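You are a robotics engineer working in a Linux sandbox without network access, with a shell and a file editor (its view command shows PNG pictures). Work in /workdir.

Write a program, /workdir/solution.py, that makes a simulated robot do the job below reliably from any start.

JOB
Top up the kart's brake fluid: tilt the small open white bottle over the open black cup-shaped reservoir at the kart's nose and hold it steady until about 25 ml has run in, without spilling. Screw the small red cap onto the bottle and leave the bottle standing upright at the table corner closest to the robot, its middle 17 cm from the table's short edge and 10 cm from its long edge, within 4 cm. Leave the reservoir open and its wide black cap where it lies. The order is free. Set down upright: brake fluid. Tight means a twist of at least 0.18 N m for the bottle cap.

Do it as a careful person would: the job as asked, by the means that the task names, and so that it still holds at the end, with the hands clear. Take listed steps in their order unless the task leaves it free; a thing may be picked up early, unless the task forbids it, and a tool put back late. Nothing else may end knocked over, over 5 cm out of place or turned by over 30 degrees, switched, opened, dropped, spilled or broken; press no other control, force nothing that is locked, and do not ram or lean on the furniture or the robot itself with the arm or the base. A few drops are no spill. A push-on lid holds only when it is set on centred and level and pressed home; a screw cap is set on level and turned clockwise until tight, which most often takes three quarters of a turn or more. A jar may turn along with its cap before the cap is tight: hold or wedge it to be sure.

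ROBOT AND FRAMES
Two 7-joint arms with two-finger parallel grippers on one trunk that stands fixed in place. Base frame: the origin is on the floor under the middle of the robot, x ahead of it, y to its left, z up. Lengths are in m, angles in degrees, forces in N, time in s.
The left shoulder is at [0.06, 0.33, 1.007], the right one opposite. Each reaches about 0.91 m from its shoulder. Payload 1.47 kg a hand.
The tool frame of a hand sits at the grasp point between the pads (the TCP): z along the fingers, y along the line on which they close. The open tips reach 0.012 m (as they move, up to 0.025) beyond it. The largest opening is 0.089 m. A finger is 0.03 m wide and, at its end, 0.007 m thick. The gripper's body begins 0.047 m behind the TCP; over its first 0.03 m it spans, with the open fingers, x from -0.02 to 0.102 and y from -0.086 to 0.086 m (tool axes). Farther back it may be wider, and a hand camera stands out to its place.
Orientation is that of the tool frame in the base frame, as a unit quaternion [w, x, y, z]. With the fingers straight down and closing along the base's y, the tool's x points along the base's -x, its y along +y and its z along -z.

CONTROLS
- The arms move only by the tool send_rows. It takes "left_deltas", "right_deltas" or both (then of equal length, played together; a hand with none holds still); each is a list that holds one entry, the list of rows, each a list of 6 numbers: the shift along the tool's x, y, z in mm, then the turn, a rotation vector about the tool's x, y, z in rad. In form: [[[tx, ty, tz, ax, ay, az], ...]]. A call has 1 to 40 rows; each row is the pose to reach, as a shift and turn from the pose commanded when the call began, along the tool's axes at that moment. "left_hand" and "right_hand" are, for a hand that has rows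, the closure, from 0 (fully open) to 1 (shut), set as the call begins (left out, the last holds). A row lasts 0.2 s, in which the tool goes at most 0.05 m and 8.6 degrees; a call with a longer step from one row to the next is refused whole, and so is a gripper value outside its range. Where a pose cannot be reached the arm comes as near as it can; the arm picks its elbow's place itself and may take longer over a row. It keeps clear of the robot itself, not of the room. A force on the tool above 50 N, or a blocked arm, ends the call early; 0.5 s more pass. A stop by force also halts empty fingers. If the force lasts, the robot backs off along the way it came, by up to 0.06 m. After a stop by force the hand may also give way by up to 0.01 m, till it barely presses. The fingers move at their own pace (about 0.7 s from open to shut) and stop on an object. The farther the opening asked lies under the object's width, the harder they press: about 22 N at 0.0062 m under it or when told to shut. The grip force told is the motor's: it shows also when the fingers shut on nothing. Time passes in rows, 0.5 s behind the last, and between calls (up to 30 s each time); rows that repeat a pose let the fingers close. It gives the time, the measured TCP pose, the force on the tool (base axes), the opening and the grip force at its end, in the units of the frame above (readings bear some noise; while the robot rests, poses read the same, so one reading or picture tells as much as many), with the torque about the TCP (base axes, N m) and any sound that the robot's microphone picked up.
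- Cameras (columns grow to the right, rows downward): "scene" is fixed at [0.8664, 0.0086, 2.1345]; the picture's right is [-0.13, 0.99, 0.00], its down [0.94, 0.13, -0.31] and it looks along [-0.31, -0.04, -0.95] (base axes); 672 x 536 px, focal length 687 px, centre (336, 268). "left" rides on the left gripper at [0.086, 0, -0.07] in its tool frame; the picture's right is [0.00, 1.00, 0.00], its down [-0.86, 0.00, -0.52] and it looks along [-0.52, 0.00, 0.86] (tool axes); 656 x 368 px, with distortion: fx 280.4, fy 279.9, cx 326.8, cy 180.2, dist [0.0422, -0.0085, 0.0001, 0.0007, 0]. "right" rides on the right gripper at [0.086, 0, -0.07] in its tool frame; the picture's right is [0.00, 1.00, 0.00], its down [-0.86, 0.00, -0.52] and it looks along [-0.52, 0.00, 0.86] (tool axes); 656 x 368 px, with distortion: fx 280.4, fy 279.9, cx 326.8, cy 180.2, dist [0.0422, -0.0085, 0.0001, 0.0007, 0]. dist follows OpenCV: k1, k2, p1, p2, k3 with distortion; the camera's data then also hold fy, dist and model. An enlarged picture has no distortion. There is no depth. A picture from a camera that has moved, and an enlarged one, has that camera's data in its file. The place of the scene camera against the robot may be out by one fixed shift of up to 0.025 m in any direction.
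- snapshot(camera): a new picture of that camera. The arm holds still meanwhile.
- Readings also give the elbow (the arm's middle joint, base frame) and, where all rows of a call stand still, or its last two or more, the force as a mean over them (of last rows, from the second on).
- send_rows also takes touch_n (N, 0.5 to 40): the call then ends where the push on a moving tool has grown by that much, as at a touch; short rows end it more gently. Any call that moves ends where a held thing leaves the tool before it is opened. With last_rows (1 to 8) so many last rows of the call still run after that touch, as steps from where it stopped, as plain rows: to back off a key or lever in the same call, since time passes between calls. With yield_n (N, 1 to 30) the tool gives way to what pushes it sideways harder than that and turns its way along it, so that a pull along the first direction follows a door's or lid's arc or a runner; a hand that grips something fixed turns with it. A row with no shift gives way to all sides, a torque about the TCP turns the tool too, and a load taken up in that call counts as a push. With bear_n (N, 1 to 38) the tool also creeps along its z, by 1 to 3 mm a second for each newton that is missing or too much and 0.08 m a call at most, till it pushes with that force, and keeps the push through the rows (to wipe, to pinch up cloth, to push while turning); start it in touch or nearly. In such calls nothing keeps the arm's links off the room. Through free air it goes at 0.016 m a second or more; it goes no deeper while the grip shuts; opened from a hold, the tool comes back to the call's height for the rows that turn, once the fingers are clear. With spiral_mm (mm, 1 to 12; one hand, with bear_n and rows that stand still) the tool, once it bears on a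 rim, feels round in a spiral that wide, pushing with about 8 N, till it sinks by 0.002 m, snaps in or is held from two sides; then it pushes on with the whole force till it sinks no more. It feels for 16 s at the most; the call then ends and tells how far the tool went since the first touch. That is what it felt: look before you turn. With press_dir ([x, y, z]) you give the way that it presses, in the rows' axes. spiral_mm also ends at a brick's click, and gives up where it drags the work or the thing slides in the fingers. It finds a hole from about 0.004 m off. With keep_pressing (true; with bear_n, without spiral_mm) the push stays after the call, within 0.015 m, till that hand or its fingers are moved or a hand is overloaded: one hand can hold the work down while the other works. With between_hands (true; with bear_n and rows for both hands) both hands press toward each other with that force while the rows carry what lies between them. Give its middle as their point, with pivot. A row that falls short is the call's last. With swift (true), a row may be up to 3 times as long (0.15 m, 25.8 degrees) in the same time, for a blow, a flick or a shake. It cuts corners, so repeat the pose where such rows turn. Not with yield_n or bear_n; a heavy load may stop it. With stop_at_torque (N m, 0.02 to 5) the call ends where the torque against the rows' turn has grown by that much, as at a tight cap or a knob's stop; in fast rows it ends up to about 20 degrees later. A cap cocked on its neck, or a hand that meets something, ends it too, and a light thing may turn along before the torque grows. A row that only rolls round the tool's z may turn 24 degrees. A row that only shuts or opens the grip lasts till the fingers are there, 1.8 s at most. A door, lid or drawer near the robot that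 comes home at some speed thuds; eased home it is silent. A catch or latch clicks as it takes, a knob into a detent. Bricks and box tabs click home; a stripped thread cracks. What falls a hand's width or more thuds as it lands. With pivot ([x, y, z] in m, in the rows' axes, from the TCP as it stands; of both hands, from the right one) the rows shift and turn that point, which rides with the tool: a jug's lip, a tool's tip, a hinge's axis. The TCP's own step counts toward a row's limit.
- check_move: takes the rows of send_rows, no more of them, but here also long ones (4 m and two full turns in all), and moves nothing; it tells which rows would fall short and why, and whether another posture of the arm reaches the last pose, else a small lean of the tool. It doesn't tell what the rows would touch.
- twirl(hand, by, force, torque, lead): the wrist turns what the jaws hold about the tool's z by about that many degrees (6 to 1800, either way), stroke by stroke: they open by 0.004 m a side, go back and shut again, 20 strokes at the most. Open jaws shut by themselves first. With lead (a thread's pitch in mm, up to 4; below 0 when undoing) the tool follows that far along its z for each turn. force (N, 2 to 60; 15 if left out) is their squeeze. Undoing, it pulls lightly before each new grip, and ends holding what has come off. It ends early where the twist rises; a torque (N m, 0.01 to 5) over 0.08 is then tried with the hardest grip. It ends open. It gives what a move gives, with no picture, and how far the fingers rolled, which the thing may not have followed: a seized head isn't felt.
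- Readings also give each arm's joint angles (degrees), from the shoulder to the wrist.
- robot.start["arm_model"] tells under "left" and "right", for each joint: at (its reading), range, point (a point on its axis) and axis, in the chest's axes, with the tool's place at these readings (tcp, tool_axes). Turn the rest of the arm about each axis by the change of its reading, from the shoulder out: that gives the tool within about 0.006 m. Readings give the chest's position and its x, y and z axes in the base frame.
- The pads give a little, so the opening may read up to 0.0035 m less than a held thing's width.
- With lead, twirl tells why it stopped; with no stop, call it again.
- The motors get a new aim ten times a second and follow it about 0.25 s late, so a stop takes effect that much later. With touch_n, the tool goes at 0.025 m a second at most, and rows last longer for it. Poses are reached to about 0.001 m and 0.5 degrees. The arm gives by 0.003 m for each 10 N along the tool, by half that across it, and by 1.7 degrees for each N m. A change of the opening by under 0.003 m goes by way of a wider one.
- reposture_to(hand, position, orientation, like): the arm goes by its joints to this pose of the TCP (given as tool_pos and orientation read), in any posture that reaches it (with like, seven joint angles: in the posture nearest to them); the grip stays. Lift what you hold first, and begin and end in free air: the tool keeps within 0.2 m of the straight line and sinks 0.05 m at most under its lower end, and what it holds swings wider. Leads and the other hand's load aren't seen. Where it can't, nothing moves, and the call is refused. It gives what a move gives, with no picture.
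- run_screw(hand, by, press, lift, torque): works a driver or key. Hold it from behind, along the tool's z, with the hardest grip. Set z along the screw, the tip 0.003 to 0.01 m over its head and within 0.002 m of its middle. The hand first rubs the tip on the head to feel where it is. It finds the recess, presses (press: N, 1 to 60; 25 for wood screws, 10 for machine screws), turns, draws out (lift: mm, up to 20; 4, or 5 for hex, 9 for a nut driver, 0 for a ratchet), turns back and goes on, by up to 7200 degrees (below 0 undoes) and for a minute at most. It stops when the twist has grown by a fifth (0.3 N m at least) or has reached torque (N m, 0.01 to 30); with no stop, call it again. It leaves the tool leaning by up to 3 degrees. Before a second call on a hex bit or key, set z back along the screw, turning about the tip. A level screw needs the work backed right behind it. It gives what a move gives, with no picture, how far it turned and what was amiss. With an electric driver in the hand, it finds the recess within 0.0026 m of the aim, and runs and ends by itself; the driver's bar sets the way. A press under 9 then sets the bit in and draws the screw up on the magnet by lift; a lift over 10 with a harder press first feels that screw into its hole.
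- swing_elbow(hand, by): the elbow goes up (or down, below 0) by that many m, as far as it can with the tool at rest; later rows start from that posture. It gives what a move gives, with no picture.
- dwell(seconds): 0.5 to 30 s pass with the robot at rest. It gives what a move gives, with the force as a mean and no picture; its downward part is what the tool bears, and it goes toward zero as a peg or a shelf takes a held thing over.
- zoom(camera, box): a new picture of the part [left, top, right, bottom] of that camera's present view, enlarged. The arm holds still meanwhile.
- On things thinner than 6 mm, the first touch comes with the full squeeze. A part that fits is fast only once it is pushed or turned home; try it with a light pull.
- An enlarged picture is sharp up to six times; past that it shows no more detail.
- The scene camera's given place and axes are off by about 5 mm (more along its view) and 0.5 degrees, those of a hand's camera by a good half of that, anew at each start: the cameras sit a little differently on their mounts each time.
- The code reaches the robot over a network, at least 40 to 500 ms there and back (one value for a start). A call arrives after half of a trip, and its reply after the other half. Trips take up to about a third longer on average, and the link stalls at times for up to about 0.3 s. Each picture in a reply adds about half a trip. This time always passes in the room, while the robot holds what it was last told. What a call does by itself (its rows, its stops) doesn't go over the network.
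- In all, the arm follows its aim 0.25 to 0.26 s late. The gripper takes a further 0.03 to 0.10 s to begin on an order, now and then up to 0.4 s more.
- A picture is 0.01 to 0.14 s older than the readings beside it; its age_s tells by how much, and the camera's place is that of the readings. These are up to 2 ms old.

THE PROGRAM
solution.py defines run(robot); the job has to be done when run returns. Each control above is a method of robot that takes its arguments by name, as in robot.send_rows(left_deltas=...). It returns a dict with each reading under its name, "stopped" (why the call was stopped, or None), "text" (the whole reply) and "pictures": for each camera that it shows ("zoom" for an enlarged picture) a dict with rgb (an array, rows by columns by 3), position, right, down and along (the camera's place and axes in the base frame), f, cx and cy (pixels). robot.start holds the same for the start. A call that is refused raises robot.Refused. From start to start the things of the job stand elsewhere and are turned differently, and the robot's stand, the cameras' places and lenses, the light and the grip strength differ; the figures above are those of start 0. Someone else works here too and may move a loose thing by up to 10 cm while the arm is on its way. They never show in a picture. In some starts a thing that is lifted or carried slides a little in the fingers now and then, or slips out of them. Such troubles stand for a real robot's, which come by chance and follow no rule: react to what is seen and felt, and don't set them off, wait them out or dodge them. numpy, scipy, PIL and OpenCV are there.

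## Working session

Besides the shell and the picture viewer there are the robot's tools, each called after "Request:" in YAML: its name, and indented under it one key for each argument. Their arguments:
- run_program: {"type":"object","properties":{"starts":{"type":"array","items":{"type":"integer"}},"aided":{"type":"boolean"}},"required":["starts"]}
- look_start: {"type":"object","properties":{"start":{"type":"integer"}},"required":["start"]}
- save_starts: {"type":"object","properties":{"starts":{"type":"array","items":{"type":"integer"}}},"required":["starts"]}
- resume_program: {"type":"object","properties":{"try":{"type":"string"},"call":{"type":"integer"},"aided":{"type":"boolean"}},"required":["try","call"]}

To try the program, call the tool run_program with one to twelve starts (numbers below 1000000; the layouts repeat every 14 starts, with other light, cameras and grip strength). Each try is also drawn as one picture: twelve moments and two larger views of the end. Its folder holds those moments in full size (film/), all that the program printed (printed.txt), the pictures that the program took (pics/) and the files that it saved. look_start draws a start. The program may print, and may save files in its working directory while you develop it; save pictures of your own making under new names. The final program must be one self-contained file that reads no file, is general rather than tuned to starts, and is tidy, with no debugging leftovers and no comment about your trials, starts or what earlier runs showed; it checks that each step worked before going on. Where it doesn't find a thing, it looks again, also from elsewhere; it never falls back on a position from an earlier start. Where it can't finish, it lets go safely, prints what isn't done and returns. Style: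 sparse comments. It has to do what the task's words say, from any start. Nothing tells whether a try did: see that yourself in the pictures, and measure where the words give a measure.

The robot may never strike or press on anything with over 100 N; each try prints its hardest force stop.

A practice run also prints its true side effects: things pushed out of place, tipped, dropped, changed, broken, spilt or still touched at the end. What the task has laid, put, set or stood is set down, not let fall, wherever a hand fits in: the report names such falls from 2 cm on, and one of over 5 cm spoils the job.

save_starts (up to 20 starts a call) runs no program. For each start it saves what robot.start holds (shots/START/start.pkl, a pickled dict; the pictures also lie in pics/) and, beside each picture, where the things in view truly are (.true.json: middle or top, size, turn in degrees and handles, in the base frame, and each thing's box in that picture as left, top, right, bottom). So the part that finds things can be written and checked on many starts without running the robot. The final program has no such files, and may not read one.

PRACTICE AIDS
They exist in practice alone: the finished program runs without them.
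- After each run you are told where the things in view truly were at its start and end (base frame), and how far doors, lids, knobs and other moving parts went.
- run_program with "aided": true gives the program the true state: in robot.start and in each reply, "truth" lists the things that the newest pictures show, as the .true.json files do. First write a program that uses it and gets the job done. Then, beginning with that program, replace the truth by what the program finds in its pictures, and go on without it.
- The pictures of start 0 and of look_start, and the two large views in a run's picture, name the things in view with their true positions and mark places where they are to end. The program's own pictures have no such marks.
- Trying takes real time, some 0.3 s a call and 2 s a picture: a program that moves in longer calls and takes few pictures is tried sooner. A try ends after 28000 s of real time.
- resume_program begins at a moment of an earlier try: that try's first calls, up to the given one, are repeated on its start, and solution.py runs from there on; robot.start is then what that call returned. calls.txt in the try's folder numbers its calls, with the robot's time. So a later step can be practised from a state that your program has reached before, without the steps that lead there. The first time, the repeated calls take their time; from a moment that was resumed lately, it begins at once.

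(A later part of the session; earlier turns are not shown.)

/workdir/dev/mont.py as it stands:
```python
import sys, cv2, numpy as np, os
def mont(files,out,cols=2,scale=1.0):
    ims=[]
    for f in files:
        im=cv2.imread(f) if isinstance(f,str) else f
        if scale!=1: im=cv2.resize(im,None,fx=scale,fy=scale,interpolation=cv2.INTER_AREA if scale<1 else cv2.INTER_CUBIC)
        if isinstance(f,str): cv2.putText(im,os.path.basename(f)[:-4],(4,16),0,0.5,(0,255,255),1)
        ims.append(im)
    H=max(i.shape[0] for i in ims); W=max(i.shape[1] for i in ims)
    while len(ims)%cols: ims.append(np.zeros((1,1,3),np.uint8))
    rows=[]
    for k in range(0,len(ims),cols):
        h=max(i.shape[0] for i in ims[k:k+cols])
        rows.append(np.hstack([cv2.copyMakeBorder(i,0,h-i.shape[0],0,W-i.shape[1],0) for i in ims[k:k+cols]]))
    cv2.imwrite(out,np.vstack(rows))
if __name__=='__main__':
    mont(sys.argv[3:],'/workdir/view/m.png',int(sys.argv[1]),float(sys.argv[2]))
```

```bash
cd /workdir; cut -c1-250 runs/014_start1/printed.txt | grep -v liquid_depth | head -150
```

```text
1 t2.4 survey reposture_to R [0.3616, -0.3211, 1.2436] q[-51, -37, 17, 104, 35, 108, 73] F[-0.2, -0.3, 0.4] T[0.01, -0.02, 0.01] op0.089/0.1
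2 t5.0 survey reposture_to R [0.3934, -0.3272, 1.2792] q[-42, -35, 5, 110, 50, 100, -5] F[-0.1, 0.2, -0.7] T[-0.03, 0.0, 0.02] op0.089/0.0
3 t7.5 survey reposture_to R [0.4196, -0.3603, 1.32] q[-37, -32, -5, 115, 67, 94, -84] F[0.4, 0.1, -0.7] T[0.01, 0.03, 0.0] op0.089/0.1
4 t7.5 scene snapshot scene TRUE bottle [0.601, -0.116, 0.98] y147.0 t0
     find_reservoir -> [array([0.6391, 0.1775, 1.182 ]), array([0.3809, 0.0122, 1.182 ]), array([ 0.7498, -0.0165,  1.182 ])]  (1.4s)
     find_bottle -> Fit(foot=array([ 0.6096, -0.0908,  0.9201]), axis=array([-0.    , -0.0001,  1.    ]), quality=0.8881721210755864)  (1.3s)
5 t12.8 survey reposture_to L [0.4161, 0.3814, 1.2409] q[-25, -38, 30, 118, -32, 78, 129] F[0.1, -0.4, 0.4] T[0.01, -0.01, 0.04] op0.0885/0.1
6 t14.9 survey reposture_to L [0.4401, 0.04, 1.1993] q[17, -34, 30, 138, -87, 39, 110] F[-0.2, -0.6, 0.3] T[-0.04, -0.04, -0.03] op0.0885/0.0
7 t16.9 grasp_bottle send_rows L [0.4825, -0.0616, 1.0897] q[14, -7, 40, 131, -118, 46, 137] F[0.0, -0.1, 0.1] T[0.03, 0.01, 0.01] op0.0885/0.0
8 t16.9 left_view snapshot left TRUE bottle [0.601, -0.116, 0.98] y147.0 t0; le cap [0.53, 0.021, 0.929] y-45.0 t0
     find_bottle -> Fit(foot=array([ 0.6026, -0.1152,  0.9213]), axis=array([0.    , 0.0001, 1.    ]), quality=0.8488770009158318)  (0.2s)
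9 t19.4 grasp_bottle send_rows L [0.5154, -0.0937, 0.9757] q[17, 18, 40, 128, -134, 63, 145] F[-1.3, 0.8, 0.0] T[0.0, 0.0, 0.0] op0.0885/0.1
10 t19.4 left_view snapshot left TRUE bottle [0.601, -0.116, 0.98] y147.0 t0; le cap [0.53, 0.021, 0.929] y-45.0 t0
     find_bottle -> Fit(foot=array([ 0.601 , -0.1149,  0.9211]), axis=array([0.    , 0.0001, 1.    ]), quality=0.757016190304335)  (0.3s)
11 t22.2 grasp_bottle send_rows L [0.6015, -0.1126, 0.9762] q[16, 29, 36, 112, -141, 57, 140] F[-0.5, -0.1, -0.6] T[0.02, -0.03, -0.03] op0.0885/0.1
12 t22.2 left_view snapshot left TRUE bottle [0.601, -0.116, 0.98] y147.0 t0; le cap [0.53, 0.021, 0.929] y-45.0 t0
     find_bottle -> Fit(foot=array([ 0.6024, -0.1155,  0.9208]), axis=array([0.0001, 0.0004, 1.    ]), quality=0.899073254452741)  (0.2s)
13 t24.8 grasp_bottle send_rows L [0.601, -0.1129, 0.9766] q[16, 29, 36, 112, -141, 57, 140] F[0.6, 0.9, -0.3] T[0.0, 0.01, 0.03] op0.0594/23.2
14 t24.8 left_view snapshot left TRUE bottle [0.603, -0.113, 0.98] y148.0 t0; le cap [0.53, 0.021, 0.929] y-45.0 t0
     check_bottle -> Fit(foot=array([ 0.6038, -0.113 ,  0.9208]), axis=array([0.0001, 0.0031, 1.    ]), quality=0.8965161039125692) held (array([-0.0553, -0.0006,  0.0077]), array([ 0.996 , -0.0037, -0.0892])) squint 0.0000 (0.1s)
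15 t27.1 lift_bottle send_rows L [0.5634, -0.1021, 1.002] q[15, 20, 38, 119, -136, 57, 141] F[0.0, 0.3, -2.3] T[-0.02, 0.02, -0.01] op0.0594/23.0
16 t27.1 left_view snapshot left TRUE bottle [0.565, -0.102, 1.006] y148.0 t0; le cap [0.53, 0.021, 0.929] y-45.0 t0
     check_bottle -> Fit(foot=array([ 0.566 , -0.1026,  0.9467]), axis=array([-0.0012,  0.0036,  1.    ]), quality=0.8473100640031792) held (array([-0.0548, -0.0002,  0.0075]), array([ 0.9959, -0.0038, -0.0906])) squint -0.0008 (0.1s)
17 t30.3 lift_bottle send_rows L [0.4404, 0.0423, 1.1994] q[15, -34, 31, 138, -86, 37, 111] F[-0.6, -0.4, -2.1] T[-0.03, 0.02, 0.01] op0.0586/21.7
18 t32.9 top_up send_rows L [0.6016, 0.2704, 1.2855] q[2, -22, 4, 121, -99, 18, 103] F[1.0, -0.4, -1.5] T[0.01, 0.03, -0.05] op0.0577/20.0
19 t36.1 watch_reservoir send_rows R [0.5675, 0.0457, 1.3131] q[-35, -6, 61, 94, 62, 39, -65] F[-0.4, -0.6, 0.8] T[0.03, -0.02, 0.02] op0.089/0.0
20 t36.1 watch_reservoir snapshot right TRUE bottle [0.601, 0.27, 1.288] y167.0 t2; le cap [0.53, 0.021, 0.929] y-45.0 t0
     find_reservoir -> [array([0.6291, 0.1515, 1.182 ]), array([0.6531, 0.1195, 1.182 ]), array([0.6211, 0.1215, 1.182 ])]  (0.1s)
21 t36.1 watch_reservoir zoom right
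     watch_reservoir -> [268, 168, 388, 244] rim [0.6317 0.1563 1.1778] err [0.0074 0.0212 0.    ] goal [ 0.476  -0.1846  0.92  ] (0.3s)
22 t43.1 pour dwell 
     spill_tilt -> 73.27252319012858  (0.0s)
23 t43.1 left_view snapshot left TRUE bottle [0.601, 0.27, 1.288] y167.0 t2; le cap [0.53, 0.021, 0.929] y-45.0 t0
     check_bottle -> Fit(foot=array([0.6046, 0.2703, 1.2287]), axis=array([-0.0384, -0.0004,  0.9993]), quality=0.7771289624364158) held (array([-0.0563,  0.0007,  0.0082]), array([ 0.9922, -0.0071, -0.1242])) squint -0.0008 (0.1s)
24 t43.1 gauge zoom right
     gauge -> 43.1 POURED -0.0 tilt 2.2 (0.0s)
25 t48.5 pour send_rows L [0.6149, 0.222, 1.2173] q[3, -15, 17, 124, -107, 40, 45] F[0.3, 0.9, -0.9] T[-0.03, 0.02, -0.02] op0.0577/20.0
26 t48.5 left_view snapshot left TRUE bottle [0.613, 0.223, 1.217] y-177.0 t74; le cap [0.53, 0.021, 0.929] y-45.0 t0
     check_bottle -> Fit(foot=array([0.6043, 0.2779, 1.1991]), axis=array([ 0.176 , -0.9424,  0.2844]), quality=0.7413107062757271) held (array([-0.0591,  0.0015,  0.0087]), array([ 0.9891, -0.004 , -0.1475])) squint -0.0008 (0.1s)
27 t48.5 gauge zoom right
     gauge -> 48.5 POURED 0.2 tilt 73.5 (0.0s)
28 t50.8 pour send_rows L [0.6178, 0.2224, 1.2342] q[3, -15, 17, 122, -103, 41, 40] F[0.3, 0.6, -1.4] T[0.0, 0.02, 0.0] op0.0577/20.8
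29 t50.8 gauge zoom right
     gauge -> 50.8 POURED 0.2 tilt 74.4 (0.0s)
30 t52.4 pour send_rows L [0.6181, 0.2222, 1.2286] q[3, -15, 17, 122, -104, 41, 39] F[1.4, -0.2, -1.5] T[-0.03, -0.01, 0.01] op0.0577/20.3
31 t52.4 gauge zoom right
     gauge -> 52.4 POURED 0.2 tilt 75.9 (0.0s)
32 t54.1 pour send_rows L [0.6177, 0.2235, 1.2227] q[3, -14, 18, 123, -105, 42, 40] F[0.2, 0.2, -1.5] T[-0.01, -0.03, -0.01] op0.0577/20.7
33 t54.1 gauge zoom right
     gauge -> 54.1 POURED -0.0 tilt 76.8 (0.0s)
34 t55.8 pour send_rows L [0.6161, 0.2217, 1.2166] q[3, -14, 18, 124, -106, 42, 40] F[0.0, -0.4, -2.0] T[-0.02, 0.01, -0.03] op0.0577/19.8
35 t55.8 gauge zoom right
     gauge -> 55.8 POURED -1.8 tilt 78.0 (0.0s)
36 t57.4 pour send_rows L [0.6175, 0.2234, 1.2116] q[3, -14, 18, 124, -106, 42, 39] F[-0.3, 0.8, -1.0] T[-0.05, 0.0, 0.02] op0.0577/20.2
37 t57.4 gauge zoom right
     gauge -> 57.4 POURED 0.5 tilt 79.5 (0.0s)
38 t59.0 pour send_rows L [0.6177, 0.2224, 1.2123] q[3, -14, 18, 124, -107, 43, 38] F[-0.4, 0.6, -2.0] T[-0.05, -0.02, -0.02] op0.0577/20.4
39 t59.0 gauge zoom right
     gauge -> 59.0 POURED 5.7 tilt 80.5 (0.0s)
40 t60.7 pour send_rows L [0.6176, 0.2223, 1.2115] q[3, -14, 18, 124, -108, 43, 39] F[0.7, -0.3, -1.1] T[-0.01, -0.02, -0.03] op0.0577/20.4
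41 t60.7 gauge zoom right
     gauge -> 60.7 POURED 10.8 tilt 80.9 (0.0s)
42 t62.3 pour send_rows L [0.6185, 0.2228, 1.2112] q[2, -14, 18, 124, -108, 42, 38] F[-0.3, -0.4, -2.0] T[0.01, -0.01, -0.02] op0.0577/20.2
43 t62.3 gauge zoom right
     gauge -> 62.3 POURED 16.0 tilt 81.9 (0.0s)
44 t63.7 pour send_rows L [0.6176, 0.2228, 1.2106] q[3, -14, 18, 124, -107, 43, 38] F[0.2, -0.8, -1.4] T[-0.01, -0.01, 0.0] op0.0577/19.8
45 t63.7 gauge zoom right
     gauge -> 63.7 POURED 19.2 tilt 81.9 (0.0s)
46 t65.2 pour send_rows L [0.6166, 0.2225, 1.2106] q[3, -14, 18, 124, -107, 43, 38] F[0.1, -0.2, -1.2] T[-0.04, 0.02, 0.0] op0.0577/20.2
47 t65.2 gauge zoom right
     gauge -> 65.2 POURED 21.8 tilt 81.9 (0.0s)
48 t66.7 pour send_rows L [0.6177, 0.2215, 1.2102] q[3, -14, 18, 124, -108, 44, 38] F[0.2, -0.3, -1.1] T[-0.01, -0.02, 0.01] op0.0577/20.2
49 t66.7 gauge zoom right
     gauge -> 66.7 POURED 23.8 tilt 82.4 (0.0s)
50 t68.7 pour send_rows L [0.619, 0.221, 1.2429] q[3, -15, 16, 120, -100, 39, 39] F[0.4, -0.4, -1.8] T[-0.02, 0.02, -0.01] op0.0577/20.0
51 t70.5 pour dwell 
52 t70.5 gauge zoom right
     gauge -> 70.5 POURED 28.6 tilt 72.0 (0.0s)
53 t74.6 pour send_rows L [0.624, 0.1898, 1.2516] q[6, -14, 14, 116, -92, 33, 87] F[0.0, -0.7, -0.6] T[0.02, 0.0, 0.01] op0.0577/20.4
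54 t76.4 top_up send_rows L [0.6017, 0.2722, 1.2823] q[2, -22, 4, 121, -99, 18, 103] F[-0.3, 0.1, -1.8] T[0.04, -0.02, -0.03] op0.0577/19.5
55 t79.6 top_up send_rows R [0.4223, -0.3602, 1.3193] q[-38, -32, -4, 115, 67, 95, -84] F[0.1, 0.4, -0.3] T[-0.02, 0.01, -0.04] op0.089/0.0
56 t82.2 top_up send_rows L [0.4397, 0.0375, 1.2016] q[14, -34, 32, 137, -86, 38, 111] F[-0.2, -0.5, -1.3] T[0.04, 0.04, 0.0] op0.0577/20.3
57 t84.8 stand_bottle send_rows L [0.4763, -0.185, 1.039] q[15, 17, 47, 117, -131, 49, 134] F[0.3, -0.4, -2.0] T[0.02, -0.04, 0.02] op0.0577/20.8
58 t84.8 left_view snapshot left TRUE bottle [0.473, -0.183, 1.03] y127.0 t2; le cap [0.53, 0.021, 0.929] y-45.0 t0
     check_bottle -> Fit(foot=array([ 0.4723, -0.1822,  0.9713]), axis=array([ 0.0239, -0.0197,  0.9995]), quality=0.8456140350877193) held (array([-0.0677, -0.0002,  0.0051]), array([ 0.9933, -0.0018, -0.1157])) squint -0.0008 (1.0s)
59 t87.6 stand_bottle send_rows L [0.478, -0.1827, 0.9931] q[17, 22, 45, 120, -138, 57, 139] F[-0.7, 1.4, -2.0] T[-0.03, -0.04, -0.02] op0.0577/20.7
60 t89.5 stand_bottle send_rows L [0.4788, -0.1847, 0.9888] q[18, 23, 45, 120, -139, 57, 139] F[0.0, -0.3, -0.3] T[0.02, -0.07, 0.03] op0.0577/20.5 STOP[stopped in row 5 (left hand): the force on the tool changed by as much as was asked; the commande
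61 t90.9 release_bottle send_rows L [0.4798, -0.1847, 0.9887] q[18, 23, 45, 119, -139, 57, 139] F[1.1, 0.1, 0.0] T[-0.02, -0.04, 0.0] op0.0883/0.1
62 t92.7 release_bottle send_rows L [0.3732, -0.1298, 0.9865] q[18, 3, 52, 139, -127, 59, 148] F[-0.4, -0.3, 0.5] T[-0.01, 0.0, 0.03] op0.0883/0.1
63 t95.1 fetch_cap reposture_to R [0.42, -0.3001, 1.2001] q[7, -17, -1, 95, 0, 102, -145] F[-0.5, 0.3, -0.4] T[0.0, -0.01, -0.01] op0.089/0.1
64 t95.1 scene snapshot scene TRUE bottle [0.475, -0.183, 0.98] y127.0 t0; le cap [0.53, 0.021, 0.929] y-45.0 t0
     find_cap -> Fit(foot=array([0.532 , 0.0273, 0.92  ]), axis=array([ 0., -0.,  1.]), quality=1.0)  (0.0s)
65 t98.3 fetch_cap send_rows R [0.4768, -0.0149, 1.0886] q[22, 10, 17, 86, -3, 85, -133] F[1.2, -0.5, 0.1] T[0.02, 0.03, 0.0] op0.0582/0.0
66 t98.3 fetch_cap snapshot right TRUE bottle [0.475, -0.183, 0.98] y127.0 t0; le cap [0.53, 0.021, 0.929] y-45.0 t0
     find_cap -> Fit(foot=array([0.5342, 0.0223, 0.9196]), axis=array([-0., -0.,  1.]), quality=1.0)  (0.0s)
67 t100.6 fetch_cap send_rows R [0.5348, 0.0236, 1.0107] q[24, 24, 16, 79, -7, 78, -132] F[-0.2, -0.2, -0.2] T[-0.03, 0.0, 0.0] op0.0582/0.0
68 t100.6 fetch_cap snapshot right TRUE bottle [0.475, -0.183, 0.98] y127.0 t0; le cap [0.53, 0.021, 0.929] y-45.0 t0
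     find_cap -> Fit(foot=array([0.5333, 0.0225, 0.9189]), axis=array([-0.,  0.,  1.]), quality=1.0)  (0.0s)
69 t102.5 fetch_cap send_rows R [0.5323, 0.0196, 0.9704] q[23, 24, 17, 86, -7, 71, -131] F[0.3, -0.8, -0.2] T[-0.01, 0.02, 0.02] op0.0582/0.1
70 t102.5 fetch_cap snapshot right TRUE bottle [0.475, -0.183, 0.98] y127.0 t0; le cap [0.53, 0.021, 0.929] y-45.0 t0
     find_cap -> Fit(foot=array([0.5331, 0.0221, 0.9185]), axis=array([ 0., -0.,  1.]), quality=0.9404972630749237)  (0.0s)
71 t104.7 fetch_cap send_rows R [0.5342, 0.0214, 0.9476] q[24, 25, 16, 87, -8, 69, -130] F[0.5, 1.0, 1.1] T[-0.02, 0.01, 0.02] op0.0582/0.2
72 t106.5 fetch_cap send_rows R [0.5341, 0.0217, 0.9489] q[24, 25, 16, 87, -8, 69, -130] F[-0.4, 0.1, 0.0] T[0.04, -0.02, 0.0] op0.0345/23.3
73 t108.5 fetch_cap send_rows R [0.4754, -0.0151, 1.0901] q[21, 10, 18, 86, -3, 86, -133] F[0.2, -1.2, 0.1] T[0.05, -0.02, 0.02] op0.0345/22.7
74 t110.5 close_bottle send_rows R [0.4773, -0.1843, 1.1171] q[10, -6, 8, 99, 1, 87, -134] F[0.1, 0.6, -0.1] T[0.01, 0.03, 0.02] op0.0345/22.6
75 t111.7 grasp_bottle send_rows L [0.3963, -0.1434, 0.9724] q[19, 12, 50, 136, -133, 64, 148] F[-0.6, 0.7, -0.3] T[0.02, -0.02, 0.03] op0.0883/0.1
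76 t111.7 left_view snapshot left TRUE bottle [0.475, -0.183, 0.98] y127.0 t0; le cap [0.474, -0.183, 1.098] y-62.0 t0
     find_bottle -> Fit(foot=array([ 0.4754, -0.1827,  0.921 ]), axis=array([-0.,  0.,  1.]), quality=0.7515206565955603)  (0.4s)
77 t114.5 grasp_bottle send_rows L [0.4743, -0.182, 0.9731] q[19, 25, 44, 121, -141, 62, 142] F[-0.6, 1.3, -0.6] T[0.02, -0.01, -0.01] op0.0883/0.1
78 t114.5 left_view snapshot left TRUE bottle [0.475, -0.183, 0.98] y127.0 t0; le cap [0.474, -0.183, 1.098] y-62.0 t0
     find_bottle -> Fit(foot=array([ 0.4763, -0.1836,  0.9206]), axis=array([0.0002, 0.0002, 1.    ]), quality=0.9010080908359647)  (0.2s)
79 t117.1 grasp_bottle send_rows L [0.4739, -0.182, 0.9732] q[19, 25, 44, 121, -141, 62, 142] F[0.0, -0.6, 0.5] T[0.03, 0.02, 0.0] op0.0579/22.9
80 t117.1 left_view snapshot left TRUE bottle [0.476, -0.183, 0.98] y127.0 t0; le cap [0.474, -0.183, 1.098] y-62.0 t0
     check_bottle -> Fit(foot=array([ 0.4761, -0.1834,  0.9207]), axis=array([0.0033, 0.0029, 1.    ]), quality=0.9102830577195109) held (array([-0.0521,  0.0004,  0.0071]), array([ 0.9965, -0.007 , -0.0834])) squint -0.0008 (0.1s)
81 t117.1 left_view snapshot left TRUE bottle [0.476, -0.183, 0.98] y127.0 t0; le cap [0.474, -0.183, 1.098] y-62.0 t0
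     check_bottle -> Fit(foot=array([ 0.4762, -0.1834,  0.9207]), axis=array([0.0031, 0.0029, 1.    ]), quality=0.9092212407706888) held (array([-0.0521,  0.0004,  0.0071]), array([ 0.9965, -0.007 , -0.0835])) squint -0.0008 (0.1s)
82 t119.5 seat_cap send_rows R [0.4757, -0.1835, 1.0778] q[10, -8, 8, 107, 1, 80, -134] F[0.3, -0.2, 0.0] T[0.02, 0.02, 0.02] op0.0345/22.5
83 t122.0 seat_cap send_rows R [0.4765, -0.1818, 1.0782] q[1, -8, 17, 107, 2, 80, 44] F[-1.2, -0.3, -0.2] T[-0.03, 0.02, -0.02] op0.0345/22.6
84 t122.0 left_view snapshot left TRUE bottle [0.475, -0.183, 0.98] y127.0 t0; le cap [0.48, -0.183, 1.059] y118.0 t0
     see_cap -> Fit(foot=array([ 0.4821, -0.1847,  1.0501]), axis=array([0.002 , 0.0071, 1.    ]), quality=0.8809523809523809)  (0.1s)
85 t125.0 seat_cap send_rows R [0.4736, -0.1819, 1.0781] q[12, -8, 7, 107, 1, 81, -134] F[-0.3, -0.6, -0.7] T[-0.01, -0.03, -0.01] op0.0345/22.5
86 t125.0 left_view snapshot left TRUE bottle [0.476, -0.183, 0.98] y127.0 t0; le cap [0.471, -0.18, 1.059] y-59.0 t0
     see_cap -> Fit(foot=array([ 0.4727, -0.181 ,  1.0503]), axis=array([-0.0059,  0.0064,  1.    ]), quality=1.0)  (0.1s)
87 t126.5 seat_cap send_rows R [0.4789, -0.1845, 1.071] q[12, -7, 7, 107, 1, 80, -134] F[0.7, -0.8, 0.7] T[0.05, -0.01, -0.01] op0.0345/21.6
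88 t126.5 left_view snapshot left TRUE bottle [0.475, -0.183, 0.98] y127.0 t0; le cap [0.475, -0.183, 1.052] y-59.0 t0
     see_cap -> Fit(foot=array([ 0.4777, -0.1837,  1.0428]), axis=array([-0.0068,  0.0047,  1.    ]), quality=1.0)  (0.1s)
89 t127.9 seat_cap send_rows R [0.4771, -0.1847, 1.0723] q[12, -8, 7, 108, 1, 79, -135] F[-0.4, -0.2, -0.3] T[0.02, -0.02, 0.01] op0.0345/22.6
90 t127.9 left_view snapshot left TRUE bottle [0.476, -0.183, 0.98] y127.0 t0; le cap [0.474, -0.182, 1.053] y-59.0 t0
     see_cap -> Fit(foot=array([ 0.4757, -0.1835,  1.0443]), axis=array([-0.0106, -0.0003,  0.9999]), quality=1.0)  (0.1s)
91 t129.9 seat_cap send_rows R [0.4771, -0.1841, 1.0683] q[12, -8, 7, 109, 1, 79, -135] F[0.1, -0.7, 0.7] T[0.02, 0.0, 0.01] op0.0345/22.0 STOP[stopped in row 4 (right hand): the force on the tool changed by as much as was asked; the commanded pose n
Traceback (most recent call last):
  File "solution.py", line 847, in run
    Job(robot).work()
    ~~~~~~~~~~~~~~~^^
  File "solution.py", line 843, in work
    self.close_bottle()
    ~~~~~~~~~~~~~~~~~^^
  File "solution.py", line 834, in close_bottle
    self.tighten(self.seat_cap())
                 ~~~~~~~~~~~~~^^
  File "solution.py", line 873, in g
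    t = _time.process_time(); r = f(*a, **k)
                                  ~^^^^^^^^^
  File "solution.py", line 805, in seat_cap
    raise Failed("the cap does not go over the neck")
<run_path>.Failed: the cap does not go over the neck
```

```bash
cd /workdir; python3 dev/mont.py 2 1 runs/014_start11/pics/039_left.png runs/014_start11/pics/041_left.png runs/014_start1/pics/090_left.png runs/014_start9/pics/094_left.png; grep -E "gauge ->|check_bottle ->|watch_res.*->|spill_t" runs/014_start9/printed.txt | cut -c1-260
```

```text
     check_bottle -> Fit(foot=array([ 0.7155, -0.1125,  0.9181]), axis=array([-0.0059,  0.0006,  1.    ]), quality=0.9015471038859408) held (array([-0.0563, -0.0017,  0.0061]), array([ 0.9952,  0.0002, -0.0981])) squint 0.0000 (0.1s)
     check_bottle -> Fit(foot=array([ 0.6768, -0.1075,  0.9426]), axis=array([-0.0055,  0.0005,  1.    ]), quality=0.8344884415680144) held (array([-0.0561,  0.0003,  0.0063]), array([ 0.9952,  0.0003, -0.0977])) squint -0.0017 (0.1s)
     watch_reservoir -> [269, 153, 389, 229] rim [0.7019 0.1595 1.1804] err [0.0001 0.0036 0.    ] goal [ 0.5428 -0.1891  0.92  ] (0.3s)
     spill_tilt -> 74.28962202494778  (0.0s)
     check_bottle -> Fit(foot=array([0.6648, 0.257 , 1.2272]), axis=array([-0.0048, -0.0023,  1.    ]), quality=0.7965822564600962) held (array([-0.0565,  0.0001,  0.0057]), array([ 0.9958,  0.0031, -0.092 ])) squint -0.0017 (0.1s)
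     gauge -> 45.8 POURED -0.0 tilt 0.3 (0.0s)
     check_bottle -> Fit(foot=array([0.6741, 0.28  , 1.2008]), axis=array([ 0.2119, -0.9406,  0.2652]), quality=0.6628584316367566) held (array([-0.0561,  0.0006,  0.0058]), array([ 0.9958,  0.0039, -0.0916])) squint -0.0017 (0.9s)
     gauge -> 50.8 POURED -0.2 tilt 74.6 (0.0s)
     gauge -> 53.3 POURED -0.0 tilt 75.2 (0.0s)
     gauge -> 54.9 POURED -0.2 tilt 76.6 (0.0s)
     gauge -> 56.5 POURED 0.2 tilt 77.9 (0.0s)
     gauge -> 57.9 POURED -1.4 tilt 79.4 (0.0s)
     gauge -> 59.2 POURED 1.6 tilt 79.9 (0.0s)
     gauge -> 60.9 POURED 6.6 tilt 82.0 (0.0s)
     gauge -> 62.3 POURED 13.3 tilt 82.3 (0.0s)
     gauge -> 63.4 POURED 16.7 tilt 82.2 (0.0s)
     gauge -> 64.7 POURED 19.2 tilt 82.4 (0.0s)
     gauge -> 65.9 POURED 21.1 tilt 82.2 (0.0s)
     gauge -> 67.0 POURED 22.4 tilt 82.9 (0.0s)
     gauge -> 68.2 POURED 24.3 tilt 82.8 (0.0s)
     gauge -> 71.7 POURED 28.4 tilt 72.8 (0.0s)
     check_bottle -> Fit(foot=array([ 0.5433, -0.1879,  0.9799]), axis=array([-0.0027, -0.0013,  1.    ]), quality=0.8650992607402376) held (array([-0.0563, -0.0005,  0.0053]), array([ 0.9959,  0.0047, -0.0909])) squint -0.0017 (0.1s)
     check_bottle -> Fit(foot=array([ 0.5434, -0.1876,  0.9176]), axis=array([-0.001 , -0.0084,  1.    ]), quality=0.9083948593757623) held (array([-0.0548,  0.0002,  0.0058]), array([ 0.9966,  0.0024, -0.0825])) squint -0.0017 (0.1s)
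     check_bottle -> Fit(foot=array([ 0.5436, -0.1874,  0.9176]), axis=array([-0.0013, -0.0079,  1.    ]), quality=0.909106280932199) held (array([-0.0548, -0.0001,  0.0059]), array([ 0.9966,  0.002 , -0.0829])) squint -0.0014 (0.1s)[ WARN:0@0.046] global loadsave.cpp:275 findDecoder imread_('runs/014_start11/pics/039_left.png'): can't open/read file: check file path/integrity
[ WARN:0@0.069] global loadsave.cpp:275 findDecoder imread_('runs/014_start1/pics/090_left.png'): can't open/read file: check file path/integrity
[ WARN:0@0.070] global loadsave.cpp:275 findDecoder imread_('runs/014_start9/pics/094_left.png'): can't open/read file: check file path/integrity
Traceback (most recent call last):
  File "/workdir/dev/mont.py", line 17, in <module>
    mont(sys.argv[3:],'/workdir/view/m.png',int(sys.argv[1]),float(sys.argv[2]))
    ~~~~^^^^^^^^^^^^^^^^^^^^^^^^^^^^^^^^^^^^^^^^^^^^^^^^^^^^^^^^^^^^^^^^^^^^^^^^
  File "/workdir/dev/mont.py", line 9, in mont
    H=max(i.shape[0] for i in ims); W=max(i.shape[1] for i in ims)
  File "/workdir/dev/mont.py", line 9, in <genexpr>
    H=max(i.shape[0] for i in ims); W=max(i.shape[1] for i in ims)
          ^^^^^^^
AttributeError: 'NoneType' object has no attribute 'shape'
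```

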